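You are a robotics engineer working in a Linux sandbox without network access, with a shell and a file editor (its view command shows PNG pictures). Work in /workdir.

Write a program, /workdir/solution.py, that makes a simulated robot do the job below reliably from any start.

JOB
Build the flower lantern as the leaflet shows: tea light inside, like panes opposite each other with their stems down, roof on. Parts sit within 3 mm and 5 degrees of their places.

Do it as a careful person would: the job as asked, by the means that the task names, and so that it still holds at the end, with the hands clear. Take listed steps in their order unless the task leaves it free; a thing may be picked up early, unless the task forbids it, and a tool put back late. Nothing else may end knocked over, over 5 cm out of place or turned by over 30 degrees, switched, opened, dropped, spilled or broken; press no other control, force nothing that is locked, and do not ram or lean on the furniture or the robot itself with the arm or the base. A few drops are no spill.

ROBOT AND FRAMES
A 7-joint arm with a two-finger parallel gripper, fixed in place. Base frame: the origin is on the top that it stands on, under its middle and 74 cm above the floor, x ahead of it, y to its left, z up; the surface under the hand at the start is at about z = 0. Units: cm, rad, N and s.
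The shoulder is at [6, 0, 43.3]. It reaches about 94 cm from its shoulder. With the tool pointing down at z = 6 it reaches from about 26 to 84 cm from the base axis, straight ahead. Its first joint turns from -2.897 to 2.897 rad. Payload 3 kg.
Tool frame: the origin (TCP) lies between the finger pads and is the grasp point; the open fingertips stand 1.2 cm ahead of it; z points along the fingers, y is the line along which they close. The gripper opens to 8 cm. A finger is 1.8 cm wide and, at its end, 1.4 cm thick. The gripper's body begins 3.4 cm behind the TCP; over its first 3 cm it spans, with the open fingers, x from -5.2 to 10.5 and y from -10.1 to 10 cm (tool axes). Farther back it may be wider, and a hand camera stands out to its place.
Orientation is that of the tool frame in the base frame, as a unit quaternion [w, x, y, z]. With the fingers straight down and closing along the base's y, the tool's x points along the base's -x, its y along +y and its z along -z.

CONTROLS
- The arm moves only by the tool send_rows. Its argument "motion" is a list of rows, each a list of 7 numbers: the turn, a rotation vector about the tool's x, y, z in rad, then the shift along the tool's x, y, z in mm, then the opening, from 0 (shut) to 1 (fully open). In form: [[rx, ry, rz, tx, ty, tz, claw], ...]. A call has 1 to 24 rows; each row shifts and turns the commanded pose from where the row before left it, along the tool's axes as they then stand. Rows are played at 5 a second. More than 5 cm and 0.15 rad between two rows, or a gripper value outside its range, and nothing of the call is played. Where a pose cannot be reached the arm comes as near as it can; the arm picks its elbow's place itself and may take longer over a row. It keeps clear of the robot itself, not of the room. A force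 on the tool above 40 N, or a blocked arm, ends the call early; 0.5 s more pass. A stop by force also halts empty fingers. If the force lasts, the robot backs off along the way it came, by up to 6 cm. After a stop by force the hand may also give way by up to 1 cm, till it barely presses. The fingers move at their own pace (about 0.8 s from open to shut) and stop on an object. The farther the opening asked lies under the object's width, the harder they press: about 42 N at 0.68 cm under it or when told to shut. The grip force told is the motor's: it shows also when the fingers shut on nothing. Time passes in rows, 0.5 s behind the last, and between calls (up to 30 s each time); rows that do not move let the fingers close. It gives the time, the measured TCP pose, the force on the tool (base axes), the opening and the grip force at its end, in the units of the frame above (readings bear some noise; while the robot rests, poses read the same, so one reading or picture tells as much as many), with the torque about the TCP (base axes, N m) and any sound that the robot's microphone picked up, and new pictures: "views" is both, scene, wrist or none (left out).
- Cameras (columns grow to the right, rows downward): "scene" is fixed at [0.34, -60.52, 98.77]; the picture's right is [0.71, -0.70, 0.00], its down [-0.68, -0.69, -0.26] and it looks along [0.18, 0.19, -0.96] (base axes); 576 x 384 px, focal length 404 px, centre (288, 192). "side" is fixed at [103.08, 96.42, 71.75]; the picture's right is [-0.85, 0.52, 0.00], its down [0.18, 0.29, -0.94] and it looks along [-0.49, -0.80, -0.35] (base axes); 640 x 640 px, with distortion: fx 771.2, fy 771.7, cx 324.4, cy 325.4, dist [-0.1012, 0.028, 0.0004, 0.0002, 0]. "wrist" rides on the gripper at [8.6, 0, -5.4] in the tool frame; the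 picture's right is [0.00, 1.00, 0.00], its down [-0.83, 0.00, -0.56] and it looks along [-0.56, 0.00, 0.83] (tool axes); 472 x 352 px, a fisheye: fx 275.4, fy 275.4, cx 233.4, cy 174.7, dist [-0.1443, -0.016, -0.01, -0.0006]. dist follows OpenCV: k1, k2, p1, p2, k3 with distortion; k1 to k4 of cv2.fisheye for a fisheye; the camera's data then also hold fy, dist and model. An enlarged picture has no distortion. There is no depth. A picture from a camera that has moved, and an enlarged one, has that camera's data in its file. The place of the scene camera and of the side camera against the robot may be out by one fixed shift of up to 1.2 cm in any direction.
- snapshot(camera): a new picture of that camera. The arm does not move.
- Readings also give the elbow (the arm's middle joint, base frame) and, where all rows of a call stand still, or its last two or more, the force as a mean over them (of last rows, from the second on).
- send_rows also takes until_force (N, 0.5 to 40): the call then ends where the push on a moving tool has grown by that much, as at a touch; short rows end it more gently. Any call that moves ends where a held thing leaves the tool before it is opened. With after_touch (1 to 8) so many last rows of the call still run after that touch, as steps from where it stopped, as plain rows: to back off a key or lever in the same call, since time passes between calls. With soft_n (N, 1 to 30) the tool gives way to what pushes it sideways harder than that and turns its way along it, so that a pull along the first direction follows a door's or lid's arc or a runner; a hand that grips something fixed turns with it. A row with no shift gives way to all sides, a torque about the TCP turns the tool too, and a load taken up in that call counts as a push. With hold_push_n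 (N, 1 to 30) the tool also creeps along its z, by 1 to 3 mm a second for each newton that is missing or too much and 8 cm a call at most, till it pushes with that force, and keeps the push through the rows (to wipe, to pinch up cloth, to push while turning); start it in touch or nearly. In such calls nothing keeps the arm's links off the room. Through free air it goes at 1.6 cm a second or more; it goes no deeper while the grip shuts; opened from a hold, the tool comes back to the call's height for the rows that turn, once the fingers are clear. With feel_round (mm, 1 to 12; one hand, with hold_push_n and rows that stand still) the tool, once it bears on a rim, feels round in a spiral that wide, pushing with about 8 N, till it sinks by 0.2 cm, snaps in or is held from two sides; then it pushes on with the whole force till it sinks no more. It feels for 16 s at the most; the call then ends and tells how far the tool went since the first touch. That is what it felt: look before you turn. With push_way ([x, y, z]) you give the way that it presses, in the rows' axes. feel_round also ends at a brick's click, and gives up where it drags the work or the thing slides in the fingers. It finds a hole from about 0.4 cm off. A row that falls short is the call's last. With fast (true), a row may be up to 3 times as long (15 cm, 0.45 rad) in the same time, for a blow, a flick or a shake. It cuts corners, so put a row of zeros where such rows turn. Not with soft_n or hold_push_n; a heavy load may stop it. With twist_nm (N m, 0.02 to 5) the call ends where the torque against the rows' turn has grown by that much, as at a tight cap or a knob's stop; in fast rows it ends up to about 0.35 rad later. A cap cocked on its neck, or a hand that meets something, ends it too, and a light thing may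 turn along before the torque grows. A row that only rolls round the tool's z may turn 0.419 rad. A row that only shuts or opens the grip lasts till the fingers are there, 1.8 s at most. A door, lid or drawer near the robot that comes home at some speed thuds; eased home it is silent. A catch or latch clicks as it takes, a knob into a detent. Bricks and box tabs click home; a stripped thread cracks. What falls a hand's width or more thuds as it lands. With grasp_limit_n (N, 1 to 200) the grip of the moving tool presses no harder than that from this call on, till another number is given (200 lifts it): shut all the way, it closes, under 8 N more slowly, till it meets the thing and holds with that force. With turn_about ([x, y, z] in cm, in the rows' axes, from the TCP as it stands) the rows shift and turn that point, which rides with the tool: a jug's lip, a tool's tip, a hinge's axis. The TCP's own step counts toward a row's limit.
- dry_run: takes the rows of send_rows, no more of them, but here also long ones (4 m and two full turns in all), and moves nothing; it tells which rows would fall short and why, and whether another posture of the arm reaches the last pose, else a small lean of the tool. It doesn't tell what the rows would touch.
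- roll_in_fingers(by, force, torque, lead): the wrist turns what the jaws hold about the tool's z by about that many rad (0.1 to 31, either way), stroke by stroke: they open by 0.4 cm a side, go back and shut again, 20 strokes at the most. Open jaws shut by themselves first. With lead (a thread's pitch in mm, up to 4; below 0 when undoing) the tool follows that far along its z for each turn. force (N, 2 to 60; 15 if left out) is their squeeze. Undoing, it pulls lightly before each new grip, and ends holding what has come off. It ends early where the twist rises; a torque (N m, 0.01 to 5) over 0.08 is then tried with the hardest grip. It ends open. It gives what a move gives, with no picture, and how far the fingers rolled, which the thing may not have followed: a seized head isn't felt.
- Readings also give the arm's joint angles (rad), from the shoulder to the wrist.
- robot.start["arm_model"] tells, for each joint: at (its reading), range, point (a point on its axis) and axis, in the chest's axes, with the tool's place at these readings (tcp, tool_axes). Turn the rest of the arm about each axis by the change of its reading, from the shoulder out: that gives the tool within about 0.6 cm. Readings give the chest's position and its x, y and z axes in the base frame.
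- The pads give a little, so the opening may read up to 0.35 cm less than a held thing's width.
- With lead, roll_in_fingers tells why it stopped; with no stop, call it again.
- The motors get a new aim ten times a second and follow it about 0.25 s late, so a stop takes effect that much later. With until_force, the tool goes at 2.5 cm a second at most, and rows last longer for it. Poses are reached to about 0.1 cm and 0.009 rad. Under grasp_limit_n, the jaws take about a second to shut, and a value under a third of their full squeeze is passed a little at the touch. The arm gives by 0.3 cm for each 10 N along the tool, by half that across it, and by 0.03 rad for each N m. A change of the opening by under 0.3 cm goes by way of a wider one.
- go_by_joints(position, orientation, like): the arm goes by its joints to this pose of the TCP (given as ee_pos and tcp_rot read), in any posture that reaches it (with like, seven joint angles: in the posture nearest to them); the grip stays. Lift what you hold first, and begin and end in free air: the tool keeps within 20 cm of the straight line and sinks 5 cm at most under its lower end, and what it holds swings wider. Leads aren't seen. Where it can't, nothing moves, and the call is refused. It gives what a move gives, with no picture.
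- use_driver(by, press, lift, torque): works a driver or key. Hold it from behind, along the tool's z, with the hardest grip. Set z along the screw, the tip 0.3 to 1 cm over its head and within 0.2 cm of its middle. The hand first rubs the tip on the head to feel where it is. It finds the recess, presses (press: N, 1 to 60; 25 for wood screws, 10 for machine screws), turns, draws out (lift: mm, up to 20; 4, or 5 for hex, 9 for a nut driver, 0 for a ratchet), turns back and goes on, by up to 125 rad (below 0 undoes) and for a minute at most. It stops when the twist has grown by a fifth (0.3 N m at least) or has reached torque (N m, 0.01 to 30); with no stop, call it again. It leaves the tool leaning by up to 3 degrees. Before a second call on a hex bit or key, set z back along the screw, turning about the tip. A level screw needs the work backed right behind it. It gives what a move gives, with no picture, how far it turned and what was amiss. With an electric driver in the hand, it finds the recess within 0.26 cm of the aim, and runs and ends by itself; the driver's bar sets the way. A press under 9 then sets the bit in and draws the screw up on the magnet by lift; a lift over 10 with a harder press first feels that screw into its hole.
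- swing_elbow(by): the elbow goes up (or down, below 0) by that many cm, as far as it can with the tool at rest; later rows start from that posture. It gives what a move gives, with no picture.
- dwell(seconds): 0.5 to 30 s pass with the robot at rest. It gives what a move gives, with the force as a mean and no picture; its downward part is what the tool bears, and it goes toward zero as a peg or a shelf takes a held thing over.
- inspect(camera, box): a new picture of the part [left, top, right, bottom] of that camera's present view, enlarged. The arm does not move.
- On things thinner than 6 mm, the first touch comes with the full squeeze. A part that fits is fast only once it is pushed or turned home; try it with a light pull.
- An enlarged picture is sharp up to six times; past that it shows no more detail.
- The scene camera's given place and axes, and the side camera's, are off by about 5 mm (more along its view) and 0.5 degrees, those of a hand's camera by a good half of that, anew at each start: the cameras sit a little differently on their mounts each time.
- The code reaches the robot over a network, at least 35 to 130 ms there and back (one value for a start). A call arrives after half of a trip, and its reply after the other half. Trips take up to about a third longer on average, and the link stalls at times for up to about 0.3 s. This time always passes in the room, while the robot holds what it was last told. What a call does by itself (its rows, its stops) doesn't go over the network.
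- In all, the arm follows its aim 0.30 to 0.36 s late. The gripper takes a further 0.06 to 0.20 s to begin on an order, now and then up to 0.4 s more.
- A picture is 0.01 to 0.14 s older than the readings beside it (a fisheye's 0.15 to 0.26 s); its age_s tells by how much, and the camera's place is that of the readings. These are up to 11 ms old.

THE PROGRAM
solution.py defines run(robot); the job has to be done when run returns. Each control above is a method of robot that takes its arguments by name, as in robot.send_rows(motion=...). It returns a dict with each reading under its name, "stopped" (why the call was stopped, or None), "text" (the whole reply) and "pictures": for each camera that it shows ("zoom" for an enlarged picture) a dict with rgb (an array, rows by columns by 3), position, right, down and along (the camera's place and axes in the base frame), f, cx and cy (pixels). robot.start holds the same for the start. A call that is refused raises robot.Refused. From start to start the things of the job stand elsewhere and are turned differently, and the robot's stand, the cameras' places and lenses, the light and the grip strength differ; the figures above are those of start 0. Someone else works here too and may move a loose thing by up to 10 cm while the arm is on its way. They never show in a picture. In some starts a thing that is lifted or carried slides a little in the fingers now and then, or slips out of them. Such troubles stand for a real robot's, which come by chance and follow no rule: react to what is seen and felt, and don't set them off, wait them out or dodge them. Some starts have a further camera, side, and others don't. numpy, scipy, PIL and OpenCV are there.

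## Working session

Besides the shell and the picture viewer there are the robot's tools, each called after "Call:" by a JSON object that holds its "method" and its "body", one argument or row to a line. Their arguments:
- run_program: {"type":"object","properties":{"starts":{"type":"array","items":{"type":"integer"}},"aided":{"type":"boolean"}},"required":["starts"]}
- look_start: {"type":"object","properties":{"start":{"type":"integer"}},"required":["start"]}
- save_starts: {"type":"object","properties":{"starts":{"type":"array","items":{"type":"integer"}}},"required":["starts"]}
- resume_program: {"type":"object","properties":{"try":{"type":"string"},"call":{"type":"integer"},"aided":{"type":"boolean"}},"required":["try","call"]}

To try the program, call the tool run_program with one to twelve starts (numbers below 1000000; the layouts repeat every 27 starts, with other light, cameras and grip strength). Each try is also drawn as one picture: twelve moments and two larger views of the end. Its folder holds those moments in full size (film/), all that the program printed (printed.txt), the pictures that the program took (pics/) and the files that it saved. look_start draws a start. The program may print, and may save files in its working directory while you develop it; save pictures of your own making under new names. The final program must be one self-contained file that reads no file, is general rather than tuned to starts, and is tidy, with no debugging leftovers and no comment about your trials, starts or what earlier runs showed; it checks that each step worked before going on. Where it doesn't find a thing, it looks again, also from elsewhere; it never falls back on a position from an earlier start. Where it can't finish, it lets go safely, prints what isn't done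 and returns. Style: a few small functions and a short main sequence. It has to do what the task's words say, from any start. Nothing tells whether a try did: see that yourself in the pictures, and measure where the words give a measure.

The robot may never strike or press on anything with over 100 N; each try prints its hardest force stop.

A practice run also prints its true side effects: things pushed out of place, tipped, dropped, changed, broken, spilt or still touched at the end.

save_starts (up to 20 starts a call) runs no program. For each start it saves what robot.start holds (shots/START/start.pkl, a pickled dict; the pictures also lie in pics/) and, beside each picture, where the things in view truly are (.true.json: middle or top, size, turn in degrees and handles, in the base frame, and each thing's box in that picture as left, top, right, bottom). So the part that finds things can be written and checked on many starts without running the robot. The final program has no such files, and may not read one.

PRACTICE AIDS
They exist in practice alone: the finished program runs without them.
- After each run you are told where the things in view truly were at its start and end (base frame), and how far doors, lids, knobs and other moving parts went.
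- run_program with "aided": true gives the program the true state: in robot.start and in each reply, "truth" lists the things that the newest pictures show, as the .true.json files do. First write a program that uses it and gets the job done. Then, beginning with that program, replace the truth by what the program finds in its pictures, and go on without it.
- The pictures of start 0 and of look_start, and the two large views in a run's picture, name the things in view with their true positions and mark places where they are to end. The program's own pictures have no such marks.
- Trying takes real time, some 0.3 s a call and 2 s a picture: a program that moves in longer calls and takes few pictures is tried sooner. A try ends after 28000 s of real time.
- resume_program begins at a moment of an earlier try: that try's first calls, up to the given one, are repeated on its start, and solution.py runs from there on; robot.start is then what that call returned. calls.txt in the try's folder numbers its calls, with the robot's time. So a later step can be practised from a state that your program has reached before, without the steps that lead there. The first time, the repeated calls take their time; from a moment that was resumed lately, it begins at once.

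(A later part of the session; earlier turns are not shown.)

View /workdir/dev/m0.png

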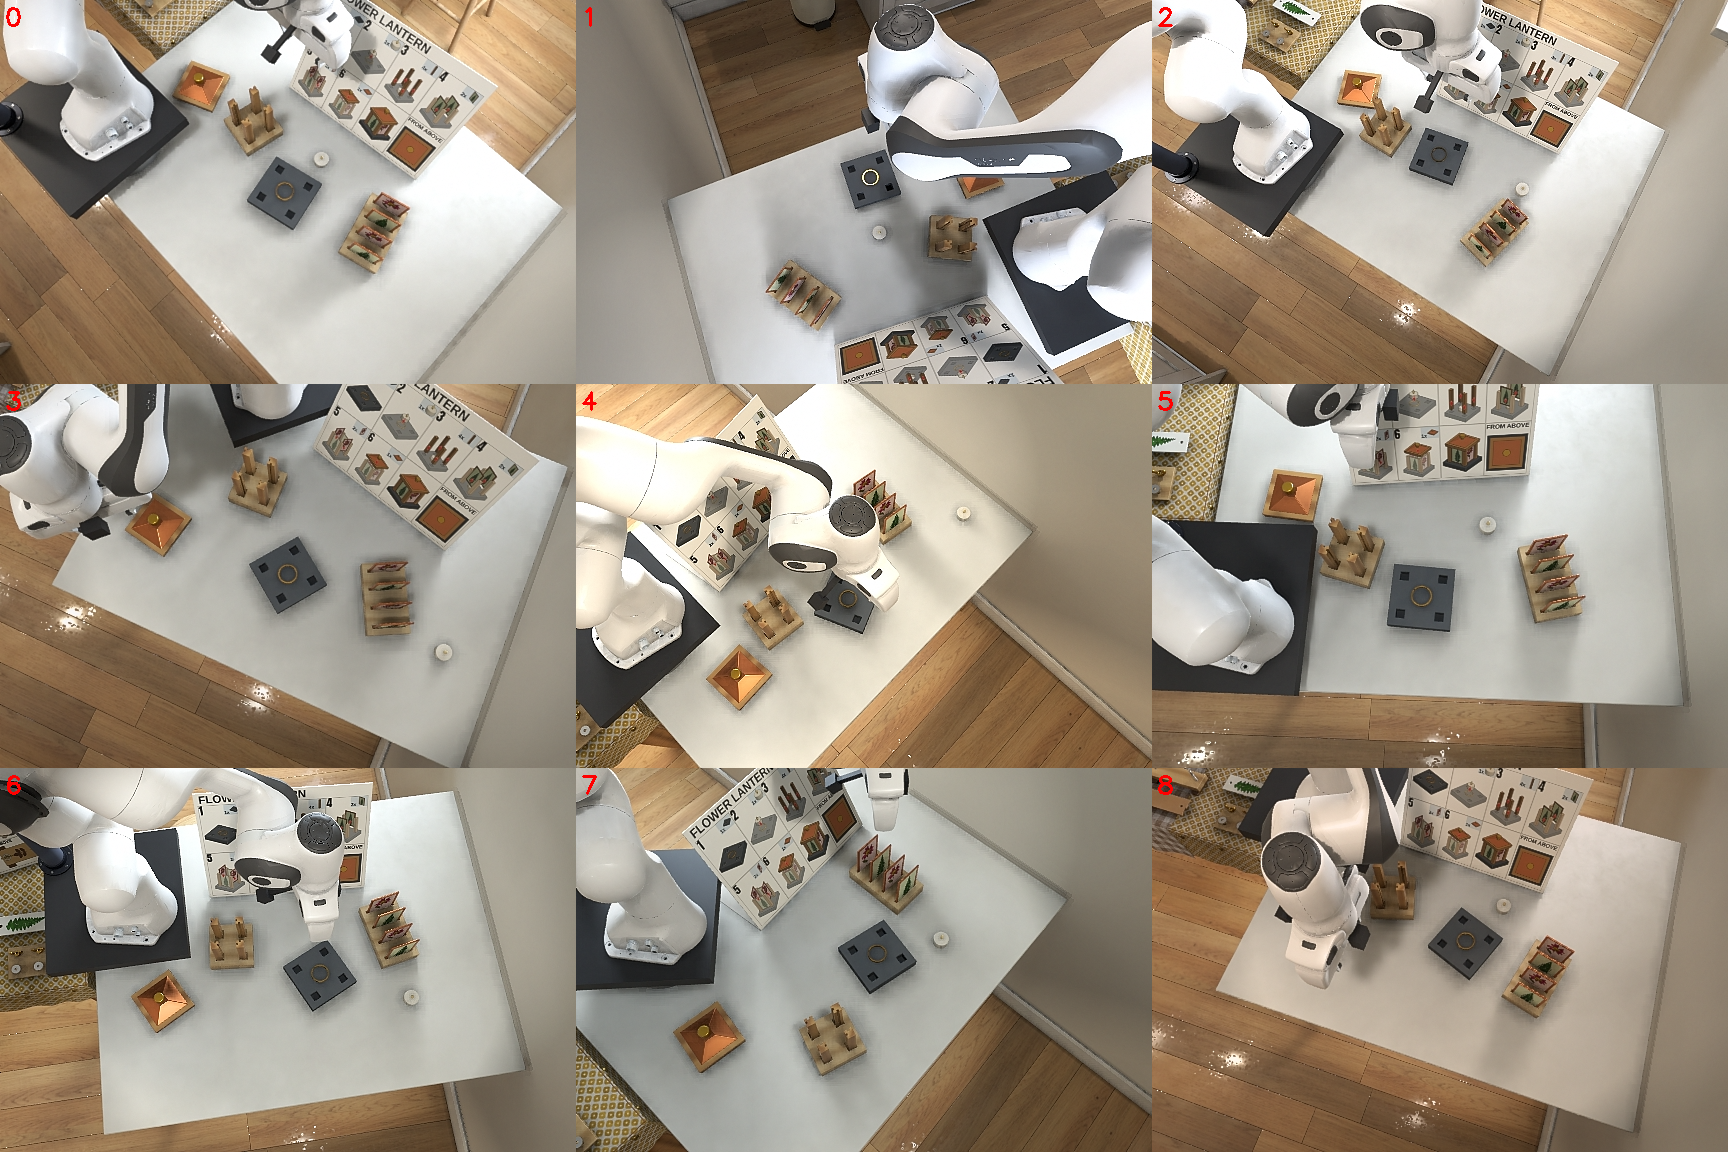

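View /workdir/dev/m1.png

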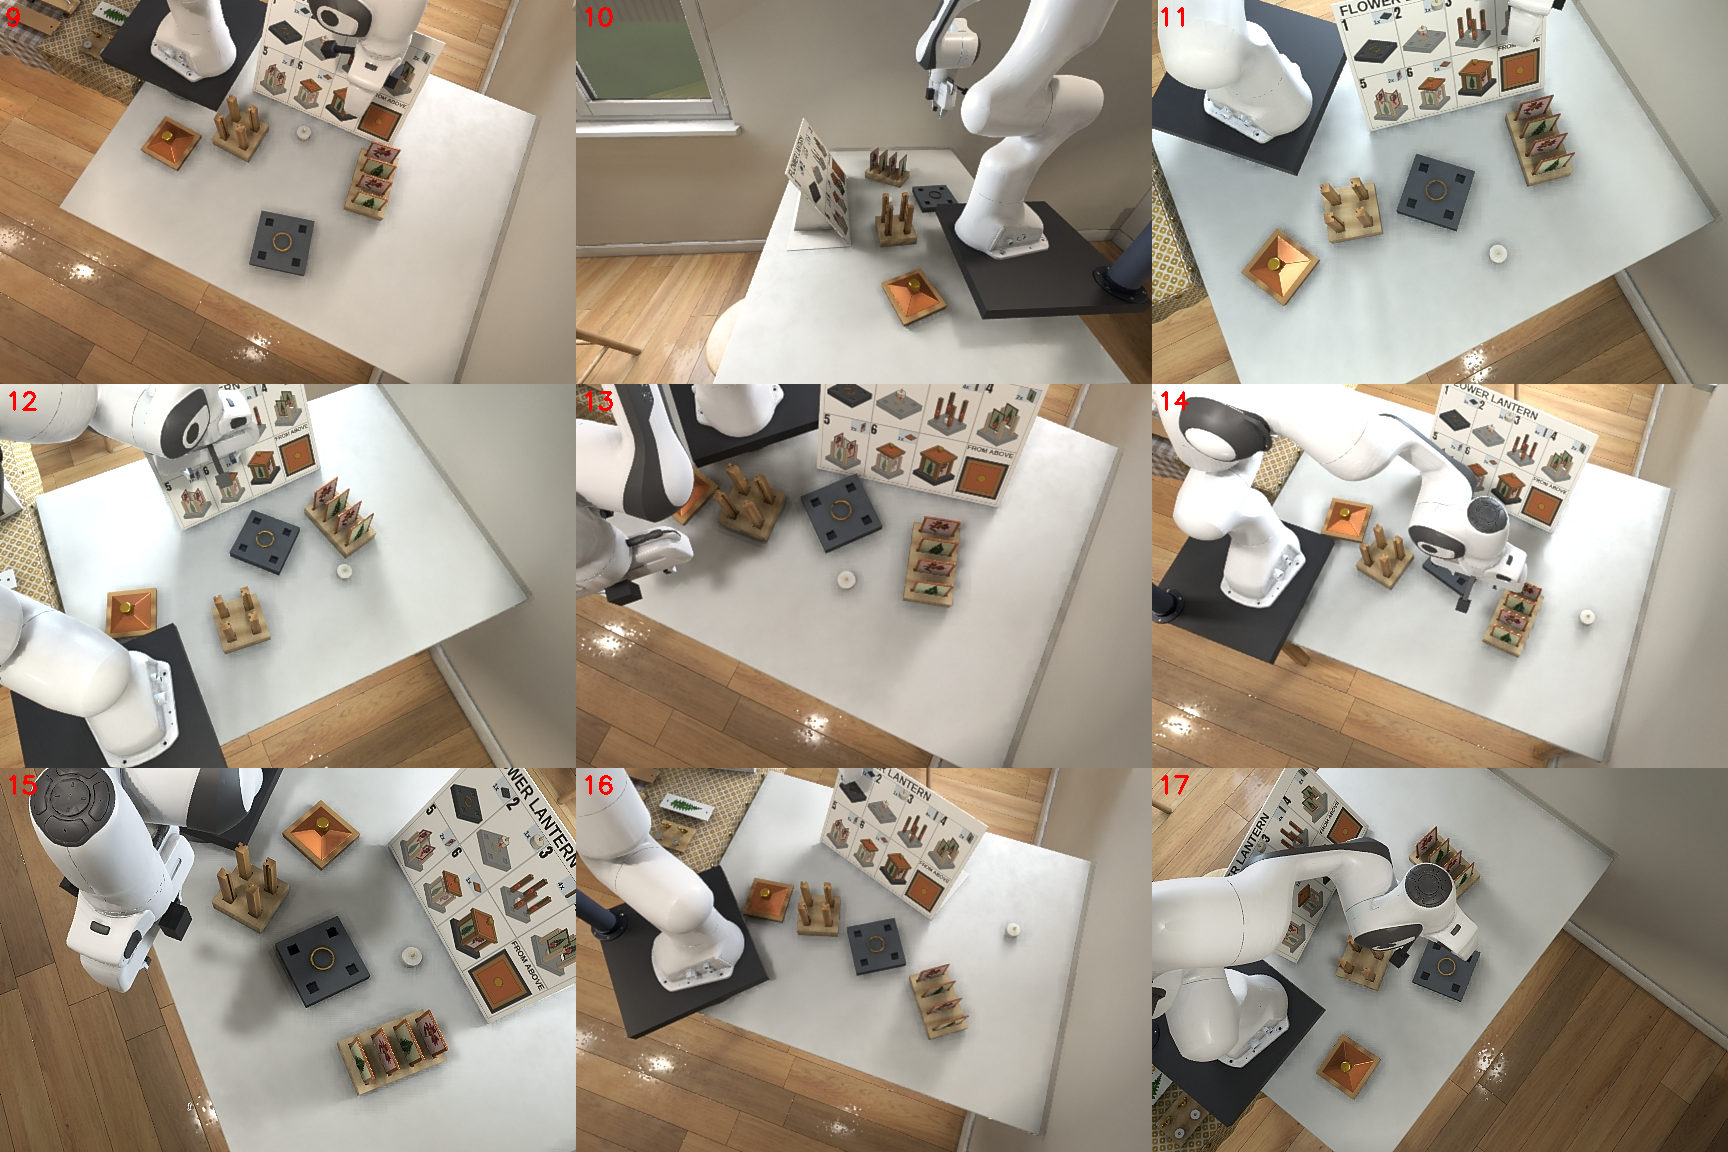

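View /workdir/dev/m2.png

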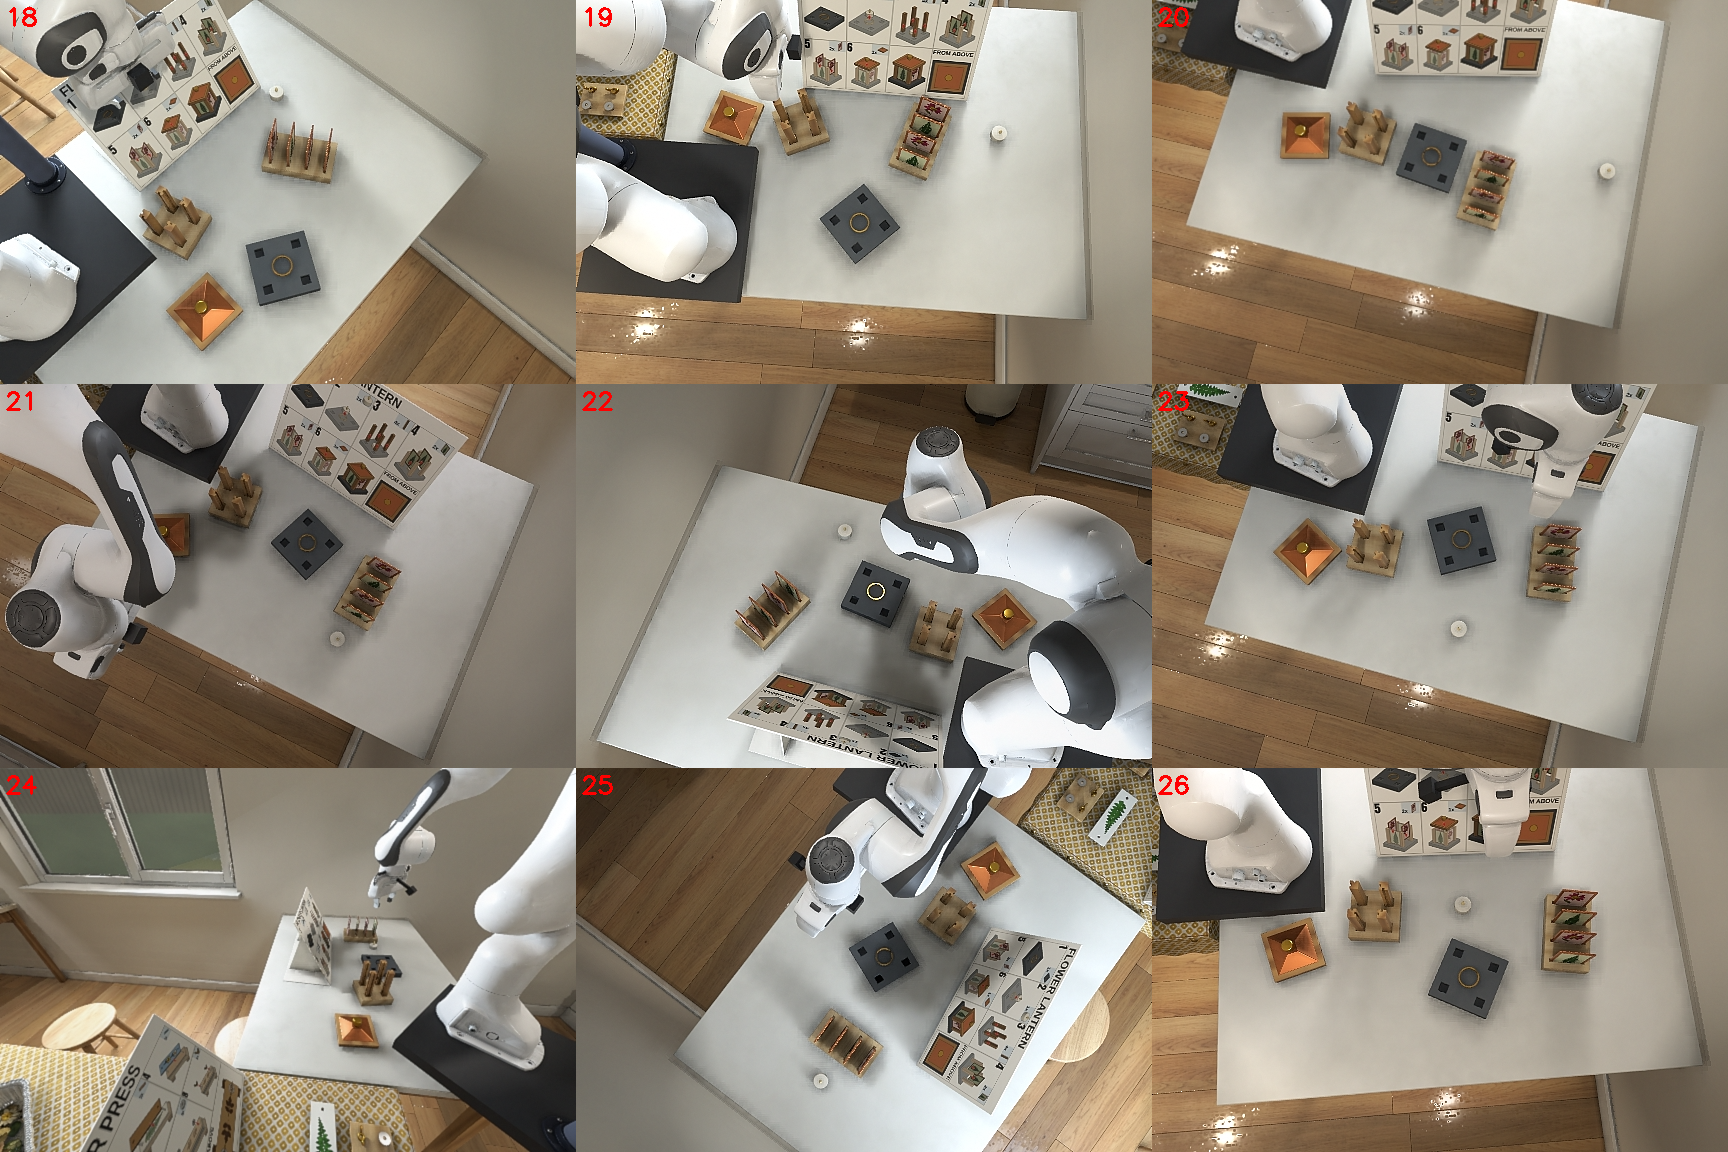

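```bash
cd /workdir; cat > solution.py <<'E'
import numpy as np, cv2
def run(robot):
    print(robot.start.keys())
    for i,b in enumerate([[310,0,540,170],[390,30,540,130],[320,0,430,110],[240,145,340,235],[220,55,300,140],[345,165,425,260],[115,95,200,180],[425,250,465,285]]):
        r=robot.inspect(camera='scene',box=b)
        p=r['pictures']['zoom']; print({k:(v.shape if k=='rgb' else v) for k,v in p.items()}); print(r['text'])
        cv2.imwrite(f'z{i}.png',p['rgb'][:,:,::-1])
E
```

```text
(no output)
```

Call:
{"method": "run_program", "body": {
  "starts": [3],
  "aided": true
}}

```text
start 3: the program ran to its end; ended at 1 s after 8 calls; force stops 0; side effects: none; picture: runs/003_start3/film.png
truly, at the start (base frame, cm): slate lantern base middle [47.1, -11.7, 1.6], turned 9.0 degrees; battery tea light middle [77.1, 15.5, 1.9], turned -173.0 degrees; grooved post middle [24.2, -15.0, 7.2], turned 47.0 degrees; grooved post middle [19.8, -10.9, 7.2], turned 137.0 degrees; grooved post middle [28.3, -10.6, 7.2], turned 137.0 degrees; grooved post middle [23.9, -6.5, 7.2], turned -133.0 degrees; fern pane middle [67.0, 5.6, 6.1], turned 72.0 degrees; daisy pane middle [62.8, 7.0, 6.1], turned 72.0 degrees; fern pane middle [58.6, 8.4, 6.1], turned 72.0 degrees; daisy pane middle [54.4, 9.7, 6.1], turned 72.0 degrees; lantern roof middle [23.9, -36.8, 2.8], turned 35.0 degrees; post holder middle [24.0, -10.8, 1.5], turned 47.0 degrees
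truly, at the end (base frame, cm): slate lantern base middle [47.1, -11.7, 1.6], turned 9.0 degrees; battery tea light middle [77.1, 15.5, 1.9], turned -173.0 degrees; grooved post middle [24.2, -15.0, 7.2], turned 47.0 degrees; grooved post middle [19.8, -10.9, 7.2], turned 137.0 degrees; grooved post middle [28.3, -10.6, 7.2], turned 137.0 degrees; grooved post middle [23.9, -6.5, 7.2], turned -133.0 degrees; fern pane middle [67.0, 5.6, 6.1], turned 72.0 degrees; daisy pane middle [62.8, 7.0, 6.1], turned 72.0 degrees; fern pane middle [58.6, 8.4, 6.1], turned 72.0 degrees; daisy pane middle [54.4, 9.7, 6.1], turned 72.0 degrees; lantern roof middle [23.9, -36.8, 2.8], turned 35.0 degrees; post holder middle [24.0, -10.8, 1.5], turned 47.0 degrees
', 'joint angles', 'elbow', 'chest position', 'chest axes', 'truth', 'pictures', 'arm_model'])
{'position': array([ 64.89, -18.47, 105.37]), 'right': array([0.3568, 0.9342, 0.    ]), 'down': array([ 0.9189, -0.351 , -0.18  ]), 'along': array([-0.1682,  0.0642, -0.9837]), 'f': 992.4, 'cx': -21.5, 'cy': 433.7, 'age_s': 0.042, 'rgb': (384, 576, 3)}
2.26 times; it has an f, cx and cy of its own
{'position': array([ 64.89, -18.47, 105.37]), 'right': array([0.3568, 0.9342, 0.    ]), 'down': array([ 0.9189, -0.351 , -0.18  ]), 'along': array([-0.1682,  0.0642, -0.9837]), 'f': 1687.0, 'cx': -391.7, 'cy': 622.1, 'age_s': 0.032, 'rgb': (384, 576, 3)}
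3.84 times; it has an f, cx and cy of its own
{'position': array([ 64.89, -18.47, 105.37]), 'right': array([0.3568, 0.9342, 0.    ]), 'down': array([ 0.9189, -0.351 , -0.18  ]), 'along': array([-0.1682,  0.0642, -0.9837]), 'f': 1533.7, 'cx': -15.7, 'cy': 670.3, 'age_s': 0.046, 'rgb': (384, 576, 3)}
3.49 times; it has an f, cx and cy of its own
{'position': array([ 64.89, -18.47, 105.37]), 'right': array([0.3568, 0.9342, 0.    ]), 'down': array([ 0.9189, -0.351 , -0.18  ]), 'along': array([-0.1682,  0.0642, -0.9837]), 'f': 1874.5, 'cx': 279.5, 'cy': 200.5, 'age_s': 0.025, 'rgb': (384, 576, 3)}
4.27 times; it has an f, cx and cy of its own
{'position': array([ 64.89, -18.47, 105.37]), 'right': array([0.3568, 0.9342, 0.    ]), 'down': array([ 0.9189, -0.351 , -0.18  ]), 'along': array([-0.1682,  0.0642, -0.9837]), 'f': 1984.8, 'cx': 414.5, 'cy': 618.9, 'age_s': 0.039, 'rgb': (384, 576, 3)}
4.52 times; it has an f, cx and cy of its own
{'position': array([ 64.89, -18.47, 105.37]), 'right': array([0.3568, 0.9342, 0.    ]), 'down': array([ 0.9189, -0.351 , -0.18  ]), 'along': array([-0.1682,  0.0642, -0.9837]), 'f': 1775.8, 'cx': -104.1, 'cy': 109.1, 'age_s': 0.019, 'rgb': (384, 576, 3)}
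4.04 times; it has an f, cx and cy of its own
{'position': array([ 64.89, -18.47, 105.37]), 'right': array([0.3568, 0.9342, 0.    ]), 'down': array([ 0.9189, -0.351 , -0.18  ]), 'along': array([-0.1682,  0.0642, -0.9837]), 'f': 1984.8, 'cx': 877.6, 'cy': 438.2, 'age_s': 0.042, 'rgb': (384, 576, 3)}
4.52 times; it has an f, cx and cy of its own
{'position': array([ 64.89, -18.47, 105.37]), 'right': array([0.3568, 0.9342, 0.    ]), 'down': array([ 0.9189, -0.351 , -0.18  ]), 'along': array([-0.1682,  0.0642, -0.9837]), 'f': 4820.1, 'cx': -1434.5, 'cy': -636.3, 'age_s': 0.022, 'rgb': (384, 576, 3)}
10.97 times; it has an f, cx and cy of its own
```

```bash
cd /workdir; ls -R runs/003_start3 | head -50; cat runs/003_start3/calls.txt; cd runs/003_start3; python3 -c "
import cv2,numpy as np,glob
f=sorted(glob.glob('**/z?.png',recursive=True));print(f)
im=[cv2.imread(x) for x in f]
cv2.imwrite('/workdir/dev/a.png',np.vstack([np.hstack(im[0:3]),np.hstack(im[3:6]),np.hstack([im[6],im[7],im[7]*0])]))"
```

```text
runs/003_start3:
calls.txt
film
film.png
pics
printed.txt
solution.py
z0.png
z1.png
z2.png
z3.png
z4.png
z5.png
z6.png
z7.png

runs/003_start3/film:
00_0s.png
01_0s.png
02_0s.png
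03_0s.png
04_0s.png
05_0s.png
06_1s.png
07_1s.png
08_1s.png
09_1s.png
10_1s.png
11_1s.png

runs/003_start3/pics:
000_scene.json
000_scene.png
000_side.json
000_side.png
000_wrist.json
000_wrist.png
001_zoom.json
001_zoom.png
002_zoom.json
002_zoom.png
003_zoom.json
003_zoom.png
004_zoom.json
004_zoom.png
005_zoom.json
005_zoom.png
006_zoom.json
006_zoom.png
007_zoom.json
1 0.2 s inspect
2 0.3 s inspect
3 0.3 s inspect
4 0.4 s inspect
5 0.5 s inspect
6 0.6 s inspect
7 0.7 s inspect
8 0.8 s inspect
['z0.png', 'z1.png', 'z2.png', 'z3.png', 'z4.png', 'z5.png', 'z6.png', 'z7.png']
```

View /workdir/dev/a.png

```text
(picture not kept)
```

```bash
cd /workdir; ls . runs dev; cat runs/003_start3/printed.txt | head -5; cat runs/003_start3/pics/004_zoom.json; ls runs/003_start3/pics; python3 -c "
import json
for i in (2,6,10):
  for c in ('scene','wrist','side'):
    for t in json.load(open(f'shots/{i}/pics/000_{c}.true.json'))['things']:
        if t['name'] not in ('grooved post','fern pane','daisy pane','battery tea light','lantern roof','slate lantern base','post holder'): print(i,c,t)
"
```

```text
.:
dev
pics
runs
shots
solution.py
start0

dev:
a.png
m0.png
m1.png
m2.png

runs:
003_start3
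dict_keys(['stopped', 'text', 'time_s', 'ee_pos', 'tcp_rot', 'contact_force', 'wrist_torque', 'width', 'grip_force', 'joint angles', 'elbow', 'chest position', 'chest axes', 'truth', 'pictures', 'arm_model'])
{'position': array([ 64.89, -18.47, 105.37]), 'right': array([0.3568, 0.9342, 0.    ]), 'down': array([ 0.9189, -0.351 , -0.18  ]), 'along': array([-0.1682,  0.0642, -0.9837]), 'f': 992.4, 'cx': -21.5, 'cy': 433.7, 'age_s': 0.042, 'rgb': (384, 576, 3)}
2.26 times; it has an f, cx and cy of its own
{'position': array([ 64.89, -18.47, 105.37]), 'right': array([0.3568, 0.9342, 0.    ]), 'down': array([ 0.9189, -0.351 , -0.18  ]), 'along': array([-0.1682,  0.0642, -0.9837]), 'f': 1687.0, 'cx': -391.7, 'cy': 622.1, 'age_s': 0.032, 'rgb': (384, 576, 3)}
3.84 times; it has an f, cx and cy of its own
{"position": [64.89, -18.47, 105.37], "right": [0.3568, 0.9342, 0.0], "down": [0.9189, -0.351, -0.18], "along": [-0.1682, 0.0642, -0.9837], "f": 1874.5, "cx": 279.5, "cy": 200.5, "age_s": 0.025}000_scene.json
000_scene.png
000_side.json
000_side.png
000_wrist.json
000_wrist.png
001_zoom.json
001_zoom.png
002_zoom.json
002_zoom.png
003_zoom.json
003_zoom.png
004_zoom.json
004_zoom.png
005_zoom.json
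005_zoom.png
006_zoom.json
006_zoom.png
007_zoom.json
007_zoom.png
008_zoom.json
008_zoom.png
2 scene {'name': 'lantern leaflet', 'centre': [52.7, -47.4, 13.3], 'size': [42.0, 19.3, 26.5], 'yaw': -88.0, 'tilt': 0, 'foot_top_z': [0.0, 26.5], 'box': [284, 2, 467, 154]}
2 scene {'name': 'pane holder', 'centre': [13.2, -63.4, 1.5], 'size': [10.0, 17.0, 3.0], 'yaw': -105.0, 'tilt': 0, 'foot_top_z': [0.0, 3.0], 'box': [308, 198, 377, 267]}
2 wrist {'name': 'lantern leaflet', 'centre': [52.7, -47.4, 13.3], 'size': [42.0, 19.3, 26.5], 'yaw': -88.0, 'tilt': 0, 'foot_top_z': [0.0, 26.5], 'box': [60, 153, 333, 330]}
2 wrist {'name': 'pane holder', 'centre': [13.2, -63.4, 1.5], 'size': [10.0, 17.0, 3.0], 'yaw': -105.0, 'tilt': 0, 'foot_top_z': [0.0, 3.0], 'box': [37, -37, 144, 81]}
2 side {'name': 'lantern leaflet', 'centre': [52.7, -47.4, 13.3], 'size': [42.0, 19.3, 26.5], 'yaw': -88.0, 'tilt': 0, 'foot_top_z': [0.0, 26.5], 'box': [24, 231, 217, 495]}
2 side {'name': 'pane holder', 'centre': [13.2, -63.4, 1.5], 'size': [10.0, 17.0, 3.0], 'yaw': -105.0, 'tilt': 0, 'foot_top_z': [0.0, 3.0], 'box': [239, 311, 331, 350]}
6 scene {'name': 'lantern leaflet', 'centre': [42.1, 13.1, 13.3], 'size': [42.0, 19.3, 26.5], 'yaw': -4.0, 'tilt': 0, 'foot_top_z': [0.0, 26.5], 'box': [192, 14, 373, 130]}
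6 scene {'name': 'pane holder', 'centre': [66.0, -12.0, 1.5], 'size': [10.0, 17.0, 3.0], 'yaw': 11.0, 'tilt': 0, 'foot_top_z': [0.0, 3.0], 'box': [358, 132, 419, 201]}
6 wrist {'name': 'lantern leaflet', 'centre': [42.1, 13.1, 13.3], 'size': [42.0, 19.3, 26.5], 'yaw': -4.0, 'tilt': 0, 'foot_top_z': [0.0, 26.5], 'box': [268, -62, 462, 324]}
6 wrist {'name': 'pane holder', 'centre': [66.0, -12.0, 1.5], 'size': [10.0, 17.0, 3.0], 'yaw': 11.0, 'tilt': 0, 'foot_top_z': [0.0, 3.0], 'box': [180, 167, 290, 233]}
6 side {'name': 'lantern leaflet', 'centre': [42.1, 13.1, 13.3], 'size': [42.0, 19.3, 26.5], 'yaw': -4.0, 'tilt': 0, 'foot_top_z': [0.0, 26.5], 'box': [41, 128, 270, 366]}
6 side {'name': 'pane holder', 'centre': [66.0, -12.0, 1.5], 'size': [10.0, 17.0, 3.0], 'yaw': 11.0, 'tilt': 0, 'foot_top_z': [0.0, 3.0], 'box': [292, 256, 396, 303]}
10 scene {'name': 'pane holder', 'centre': [25.6, -46.2, 1.5], 'size': [10.0, 17.0, 3.0], 'yaw': -123.0, 'tilt': 0, 'foot_top_z': [0.0, 3.0], 'box': [289, 163, 334, 188]}
10 wrist {'name': 'pane holder', 'centre': [25.6, -46.2, 1.5], 'size': [10.0, 17.0, 3.0], 'yaw': -123.0, 'tilt': 0, 'foot_top_z': [0.0, 3.0], 'box': [173, 133, 288, 225]}
10 side {'name': 'pane holder', 'centre': [25.6, -46.2, 1.5], 'size': [10.0, 17.0, 3.0], 'yaw': -123.0, 'tilt': 0, 'foot_top_z': [0.0, 3.0], 'box': [143, 326, 252, 366]}
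```

View /workdir/runs/003_start3/film.png

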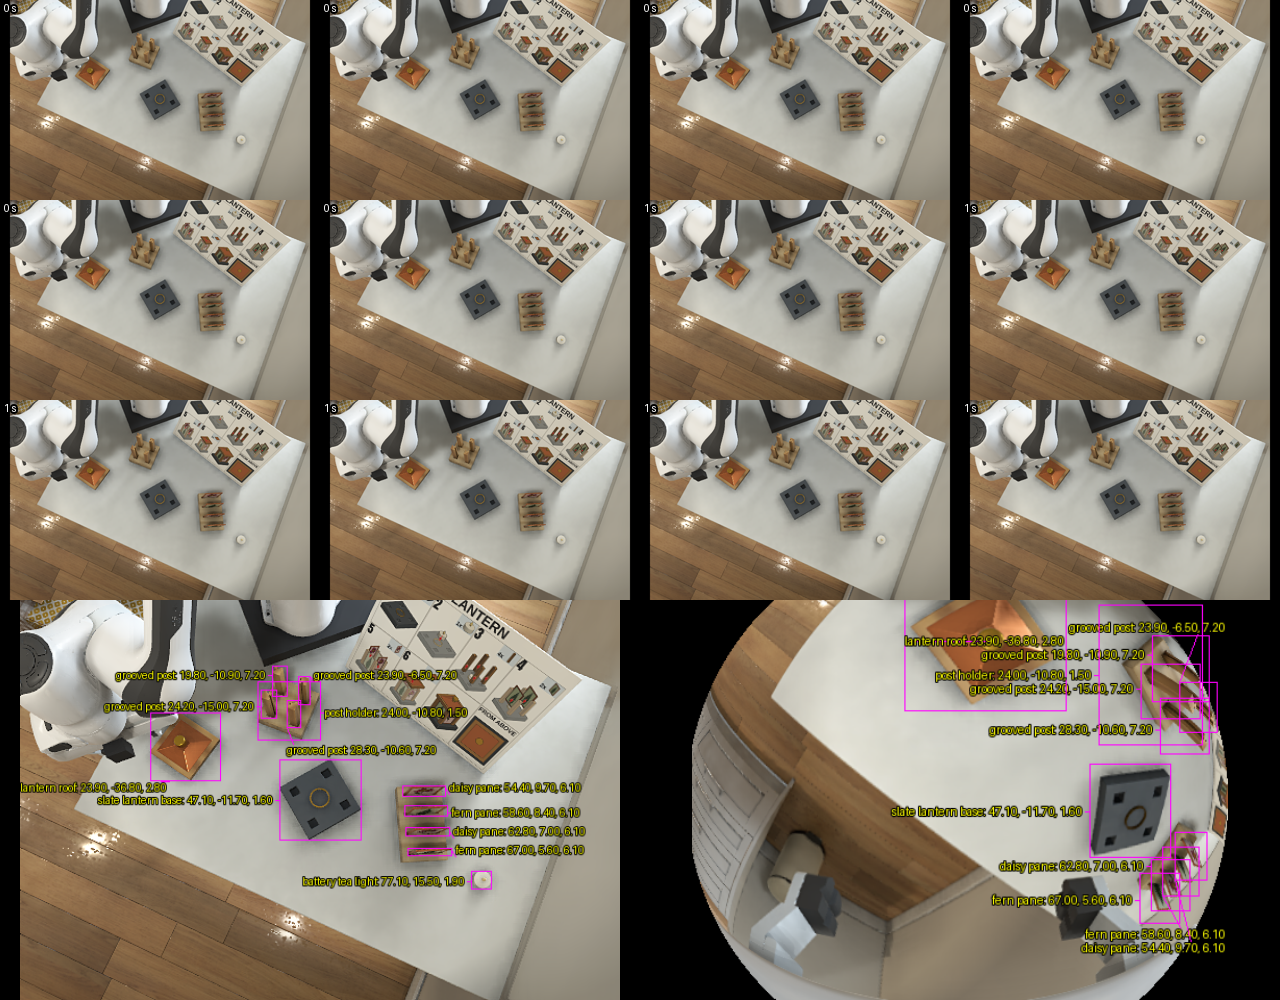

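```bash
cd /workdir; cat > dev/lib.py <<'E'
import pickle, json, numpy as np, cv2
def start(i): return pickle.load(open(f'/workdir/shots/{i}/start.pkl','rb'))
def truth(i):
    out=[]
    for c in ('scene','side','wrist'):
        for t in json.load(open(f'/workdir/shots/{i}/pics/000_{c}.true.json'))['things']:
            if not any(o['name']==t['name'] and o['centre']==t['centre'] for o in out): out.append(t)
    return out
def proj(p,X):
    X=np.asarray(X,float)-p['position']
    x,y,z=X@np.array(p['right']),X@np.array(p['down']),X@np.array(p['along'])
    if p.get('model')=='fisheye':
        r=np.hypot(x,y); t=np.arctan2(r,z); k=p['dist']
        s=t*(1+k[0]*t**2+k[1]*t**4+k[2]*t**6+k[3]*t**8)/np.maximum(r,1e-9)
        a,b=x*s,y*s
    else:
        a,b=x/z,y/z
        if 'dist' in p:
            k=p['dist'];r2=a*a+b*b;s=1+k[0]*r2+k[1]*r2*r2+k[4]*r2**3
            a,b=a*s+2*k[2]*a*b+k[3]*(r2+2*a*a), b*s+k[2]*(r2+2*b*b)+2*k[3]*a*b
    return np.stack([p['f']*a+p['cx'],p.get('fy',p['f'])*b+p['cy']],-1)
def ortho(p,z,x0,x1,y0,y1,s):
    xs,ys=np.meshgrid(np.arange(x0,x1,1/s),np.arange(y1,y0,-1/s))
    uv=proj(p,np.stack([xs,ys,xs*0+z],-1)).astype(np.float32)
    return cv2.remap(p['rgb'],uv[...,0]-.5,uv[...,1]-.5,cv2.INTER_CUBIC)
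E
python3 -c "
import sys; sys.path.insert(0,'dev')
from lib import *
ims=[]
for i in (0,5,9,12,20,21,23,26):
    p=start(i)['pictures']['scene']
    im=ortho(p,10,-30,40,-35,35,6)[:,:,::-1].copy()
    for v in range(-30,41,10):
        cv2.line(im,((v+30)*6,0),((v+30)*6,420),(0,255,0) if v else (0,0,255),1)
        cv2.line(im,(0,(35-v)*6),(420,(35-v)*6),(0,255,0) if v else (0,0,255),1)
    cv2.putText(im,str(i),(5,25),0,0.8,(0,0,255),2)
    ims.append(im)
cv2.imwrite('dev/a.png',np.vstack([np.hstack(ims[:4]),np.hstack(ims[4:])]))
for i in range(27):
    T=truth(i); s=start(i)
    d=lambda n:[round(float(np.hypot(t['centre'][0]-6,t['centre'][1])),1) for t in T if n in t['name']]
    print(i,s['chest position'],'post',d('grooved'),'roof',d('roof'),'light',d('light'),'base',d('base'),'pane',d('y pane')+d('n pane'),[ (t['centre'][:2],t['yaw']) for t in T if 'leaf' in t['name']], {t['tilt'] for t in T}, {tuple(t['size']) for t in T if 'base' in t['name']})
"
```

```text
0 [0.01, -0.01, 43.28] post [26.7, 31.7, 30.5, 35.1] roof [19.7] light [49.5] base [43.5] pane [67.1, 68.2, 67.0, 67.5] [([54.0, -40.2], -84.0)] {0} {(13.6, 13.6, 3.1)}
1 [0.01, -0.02, 43.29] post [18.6, 17.6, 24.3, 23.6] roof [25.9] light [40.0] base [47.1] pane [61.9, 55.9, 65.2, 58.8] [] {0} {(13.6, 13.6, 3.1)}
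2 [-0.0, -0.0, 43.28] post [22.6, 26.9, 27.5, 31.2] roof [25.8] light [68.1] base [42.8] pane [63.0, 66.5, 61.7, 64.7] [([52.7, -47.4], -88.0)] {0} {(13.6, 13.6, 3.1)}
3 [0.01, 0.01, 43.3] post [23.6, 17.6, 24.7, 19.0] roof [40.9] light [72.8] base [42.7] pane [57.2, 49.4, 61.3, 53.3] [] {0} {(13.6, 13.6, 3.1)}
4 [-0.01, -0.01, 43.29] post [27.2, 23.2, 31.6, 28.1] roof [24.5] light [84.7] base [47.1] pane [63.7, 62.9, 64.6, 63.1] [] {0} {(13.6, 13.6, 3.1)}
5 [0.02, -0.01, 43.3] post [19.5, 25.2, 22.7, 27.6] roof [32.4] light [52.9] base [32.8] pane [61.0, 61.3, 61.3, 61.0] [([39.8, 47.3], 6.0)] {0} {(13.6, 13.6, 3.1)}
6 [0.01, 0.02, 43.29] post [20.0, 17.3, 25.2, 23.1] roof [21.5] light [69.3] base [45.3] pane [62.0, 59.1, 63.9, 60.4] [([42.1, 13.1], -4.0)] {0} {(13.6, 13.6, 3.1)}
7 [0.0, -0.0, 43.28] post [44.8, 39.2, 47.4, 42.3] roof [24.4] light [62.0] base [46.3] pane [53.0, 49.4, 55.2, 51.0] [([29.8, 25.3], 50.0)] {0} {(13.6, 13.6, 3.1)}
8 [0.01, 0.02, 43.28] post [23.3, 17.8, 26.1, 21.4] roof [30.1] light [45.4] base [43.5] pane [62.9, 61.9, 63.8, 62.3] [] {0} {(13.6, 13.6, 3.1)}
9 [0.02, 0.01, 43.29] post [20.9, 16.7, 25.2, 21.8] roof [24.0] light [31.4] base [52.6] pane [54.9, 52.1, 56.6, 53.4] [([38.8, 9.8], 0.0)] {0} {(13.6, 13.6, 3.1)}
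10 [0.0, -0.02, 43.3] post [20.1, 25.4, 23.6, 28.4] roof [23.4] light [35.2] base [28.4] pane [48.4, 55.8, 44.9, 52.0] [] {0} {(13.6, 13.6, 3.1)}
11 [0.01, -0.0, 43.32] post [28.2, 22.6, 30.4, 25.3] roof [33.1] light [55.5] base [37.3] pane [57.1, 54.2, 59.1, 55.6] [([35.9, 22.9], 34.0)] {0} {(13.6, 13.6, 3.1)}
12 [-0.0, 0.0, 43.31] post [23.2, 25.2, 29.2, 30.7] roof [18.8] light [55.3] base [46.2] pane [63.1, 64.2, 63.0, 63.5] [([52.0, -42.1], -86.0)] {0} {(13.6, 13.6, 3.1)}
13 [0.0, 0.01, 43.3] post [21.7, 15.9, 23.9, 18.8] roof [20.9] light [42.3] base [29.6] pane [53.1, 49.1, 55.6, 50.9] [] {0} {(13.6, 13.6, 3.1)}
14 [-0.01, -0.01, 43.29] post [23.9, 27.6, 29.2, 32.3] roof [21.7] light [82.0] base [47.5] pane [63.1, 65.1, 62.6, 64.0] [([53.6, -46.0], -98.0)] {0} {(13.6, 13.6, 3.1)}
15 [-0.0, -0.01, 43.3] post [22.9, 18.1, 26.5, 22.6] roof [20.5] light [50.1] base [40.3] pane [61.1, 62.9, 60.7, 61.9] [] {0} {(13.6, 13.6, 3.1)}
16 [0.0, 0.01, 43.3] post [23.4, 26.7, 28.9, 31.6] roof [20.0] light [78.9] base [40.5] pane [58.7, 54.8, 61.0, 56.6] [([61.3, 8.8], -65.0)] {0} {(13.6, 13.6, 3.1)}
17 [-0.01, 0.01, 43.31] post [26.9, 22.4, 30.9, 27.0] roof [25.3] light [39.4] base [46.2] pane [58.4, 58.0, 59.1, 58.0] [] {0} {(13.6, 13.6, 3.1)}
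18 [-0.0, -0.02, 43.3] post [28.8, 26.1, 34.0, 31.7] roof [30.9] light [72.5] base [48.3] pane [64.9, 59.1, 68.1, 61.9] [([-13.4, 50.3], 90.0)] {0} {(13.6, 13.6, 3.1)}
19 [-0.02, -0.01, 43.31] post [30.4, 34.2, 35.5, 38.8] roof [31.4] light [73.5] base [34.0] pane [53.0, 59.9, 49.8, 56.5] [([43.7, 50.2], -1.0)] {0} {(13.6, 13.6, 3.1)}
20 [-0.0, -0.01, 43.3] post [29.1, 24.7, 33.2, 29.5] roof [24.3] light [80.6] base [42.9] pane [59.0, 55.9, 61.0, 57.3] [([42.0, 9.9], 13.0)] {0} {(13.6, 13.6, 3.1)}
21 [0.0, -0.02, 43.28] post [20.4, 15.7, 24.2, 20.4] roof [29.2] light [65.2] base [40.7] pane [61.3, 59.5, 62.7, 60.3] [] {0} {(13.6, 13.6, 3.1)}
22 [-0.0, 0.0, 43.29] post [25.4, 20.6, 29.1, 24.9] roof [27.7] light [61.5] base [42.0] pane [58.5, 60.6, 57.9, 59.4] [] {0} {(13.6, 13.6, 3.1)}
23 [-0.01, 0.01, 43.29] post [24.4, 18.9, 27.1, 22.2] roof [23.9] light [48.7] base [33.9] pane [56.0, 53.4, 57.8, 54.6] [([47.0, 17.8], 4.0)] {0} {(13.6, 13.6, 3.1)}
24 [-0.01, -0.01, 43.32] post [22.7, 26.8, 27.7, 31.1] roof [28.5] light [54.2] base [38.0] pane [64.4, 67.6, 63.0, 65.9] [([67.0, 0.7], -48.0)] {0} {(13.6, 13.6, 3.1)}
25 [-0.01, 0.01, 43.29] post [23.1, 27.2, 28.1, 31.5] roof [20.3] light [77.2] base [41.0] pane [65.2, 67.5, 64.4, 66.2] [] {0} {(13.6, 13.6, 3.1)}
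26 [-0.01, 0.02, 43.31] post [22.1, 19.0, 27.1, 24.6] roof [19.4] light [40.7] base [48.3] pane [65.2, 64.1, 66.1, 64.6] [([47.1, 10.2], -3.0)] {0} {(13.6, 13.6, 3.1)}
```

View /workdir/dev/a.png

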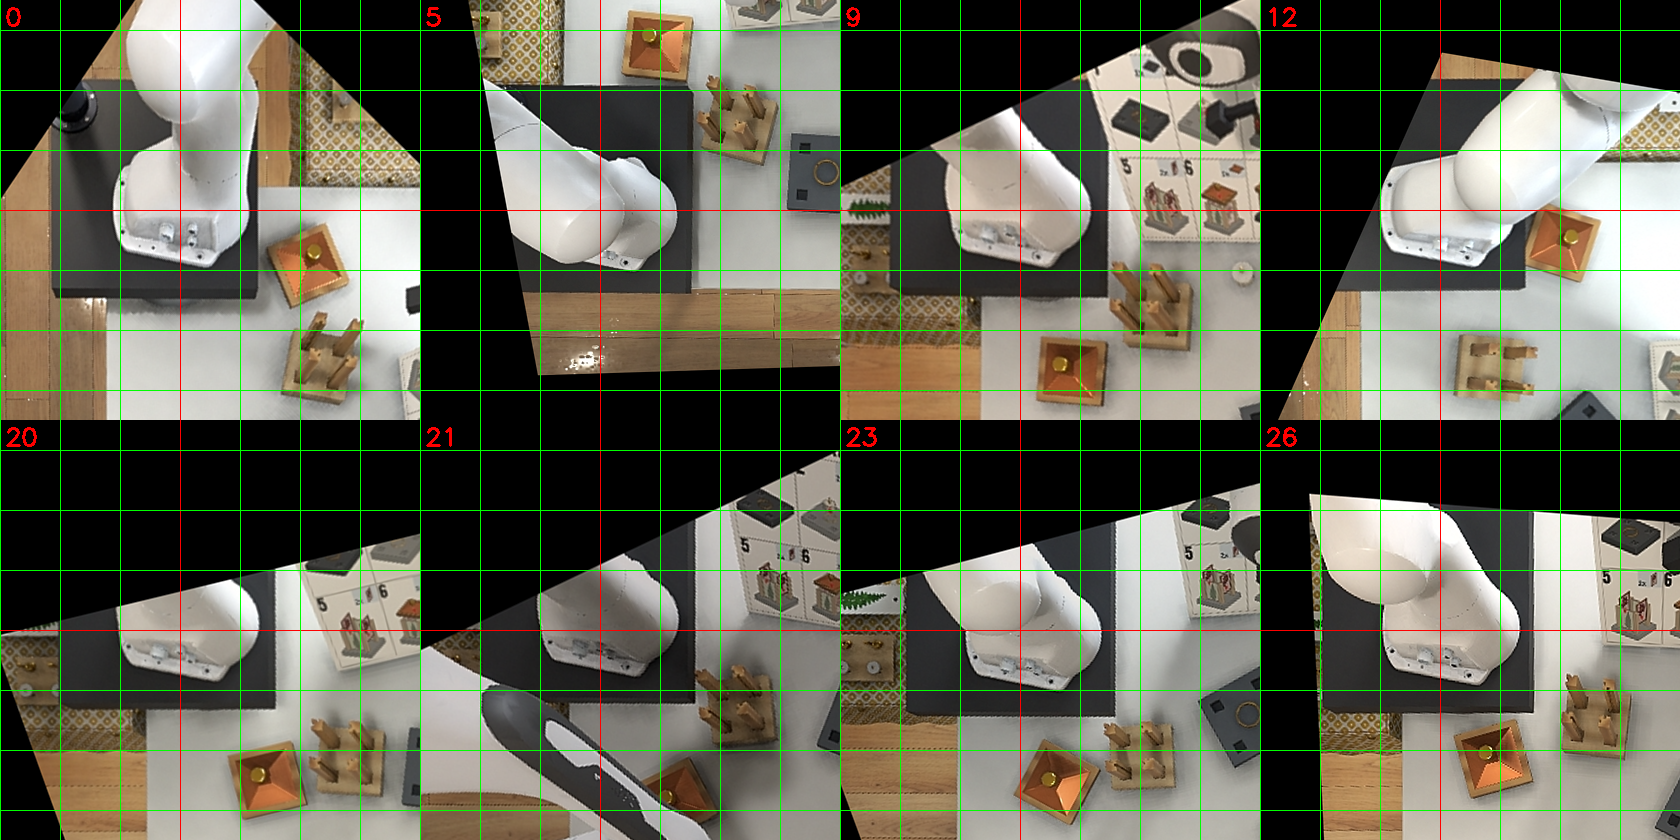

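```bash
cd /workdir; cat > dev/kin.py <<'E'
import numpy as np
from scipy.spatial.transform import Rotation as Rot
from scipy.optimize import least_squares
from lib import *
s=start(0); M=s['arm_model']; C=np.array(s['chest position'])
at=np.array(M['at']);P=np.array(M['point'])+C;A=np.array(M['axis']);A/=np.linalg.norm(A,axis=1)[:,None]
rng=np.array(M['range'])
def fk(q):
    R=np.eye(3);t=np.zeros(3);pts=[]
    for i in range(7):
        Ri=Rot.from_rotvec(A[i]*(q[i]-at[i])).as_matrix()
        pts.append(R@P[i]+t)
        t=t+R@(P[i]-Ri@P[i]);R=R@Ri
    return R@(np.array(M['tcp'])+C)+t,R@np.array(M['tool_axes']).T,pts
if __name__=='__main__':
    print(np.round(fk(np.zeros(7))[0],2),np.round(fk(np.zeros(7))[1],3),np.round(fk(np.zeros(7))[2],2))
    for i in (1,5,9):
        s=start(i);print(fk(np.array(s['arm_model']['at']))[0],s['ee_pos'])
    for z in (4,12,17,23,28,35):
        best=None
        for q2 in np.linspace(-1.7,1.7,3401):
            q=np.array([0,q2,0,rng[3,1],0,0,0.]); 
            q[5]=0.562+(q2+0.04259)+(q[3]-2.62201)
            p,R,_=fk(q)
            if best is None or abs(p[2]-z)<best[0]:
                if p[0]>6: best=(abs(p[2]-z),p,q,R[:,2])
            if q2>1.2: break
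        print(z,np.round(best[1],1),np.round(best[2],2),np.round(best[3],2))
E
cd dev; python3 kin.py; cd ..; python3 -c "
import sys; sys.path.insert(0,'dev')
from lib import *
ims=[]
for i,c in ((26,'scene'),(26,'side'),(0,'side'),(10,'scene'),(21,'side'),(5,'side')):
    p=start(i)['pictures'][c]
    im=cv2.resize(p['rgb'][:,:,::-1],None,fx=2,fy=2)
    for z in (10,8):
      X=[[15,-12.5,z],[15,21,z],[-20,21,z],[-20,-12.5,z]]
      cv2.polylines(im,[np.int32(proj(p,X)*2)],True,(0,255,0),1)
    u=np.int32(proj(p,[5,0,10])*2)
    im=cv2.copyMakeBorder(im,400,400,400,400,0)[u[1]+400-220:u[1]+400+220,u[0]+400-280:u[0]+400+280]
    ims.append(im)
cv2.imwrite('dev/a.png',np.vstack([np.hstack(ims[:3]),np.hstack(ims[3:])]))
"
```

```text
[-2.7800e+00 -1.0000e-02  1.3399e+02] [[ 1.  0.  0.]
 [-0.  1. -0.]
 [-0.  0.  1.]] [[ 6.0100e+00 -1.0000e-02  4.3280e+01]
 [ 6.0100e+00 -1.0000e-02  4.3280e+01]
 [ 6.0100e+00 -1.0000e-02  7.4880e+01]
 [ 1.4270e+01 -1.0000e-02  7.4890e+01]
 [ 6.0300e+00 -1.0000e-02  1.1329e+02]
 [ 6.0300e+00 -1.0000e-02  1.1329e+02]
 [-2.7800e+00 -1.0000e-02  1.2399e+02]]
[ 33.23151074 -35.39486938  33.78372735] [33.19, -35.41, 33.8]
[29.03179531 30.82645911 32.77465284] [29.04, 30.82, 32.79]
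[48.45609975 -2.44170962 26.58702424] [48.45, -2.45, 26.6]
4 [16.3 -0.  17.9] [ 0.   -0.02  0.    3.04  0.    1.    0.  ] [-0.77  0.   -0.64]
12 [16.3 -0.  17.9] [ 0.   -0.02  0.    3.04  0.    1.    0.  ] [-0.77  0.   -0.64]
17 [16.3 -0.  17.9] [ 0.   -0.02  0.    3.04  0.    1.    0.  ] [-0.77  0.   -0.64]
23 [31.6 -0.  23. ] [ 0.   -0.36  0.    3.04  0.    0.66  0.  ] [-0.2  -0.   -0.98]
28 [37.1 -0.  28. ] [ 0.   -0.49  0.    3.04  0.    0.52  0.  ] [ 0.08 -0.   -1.  ]
35 [41.6 -0.  35. ] [ 0.   -0.64  0.    3.04  0.    0.37  0.  ] [ 0.37 -0.   -0.93]
```

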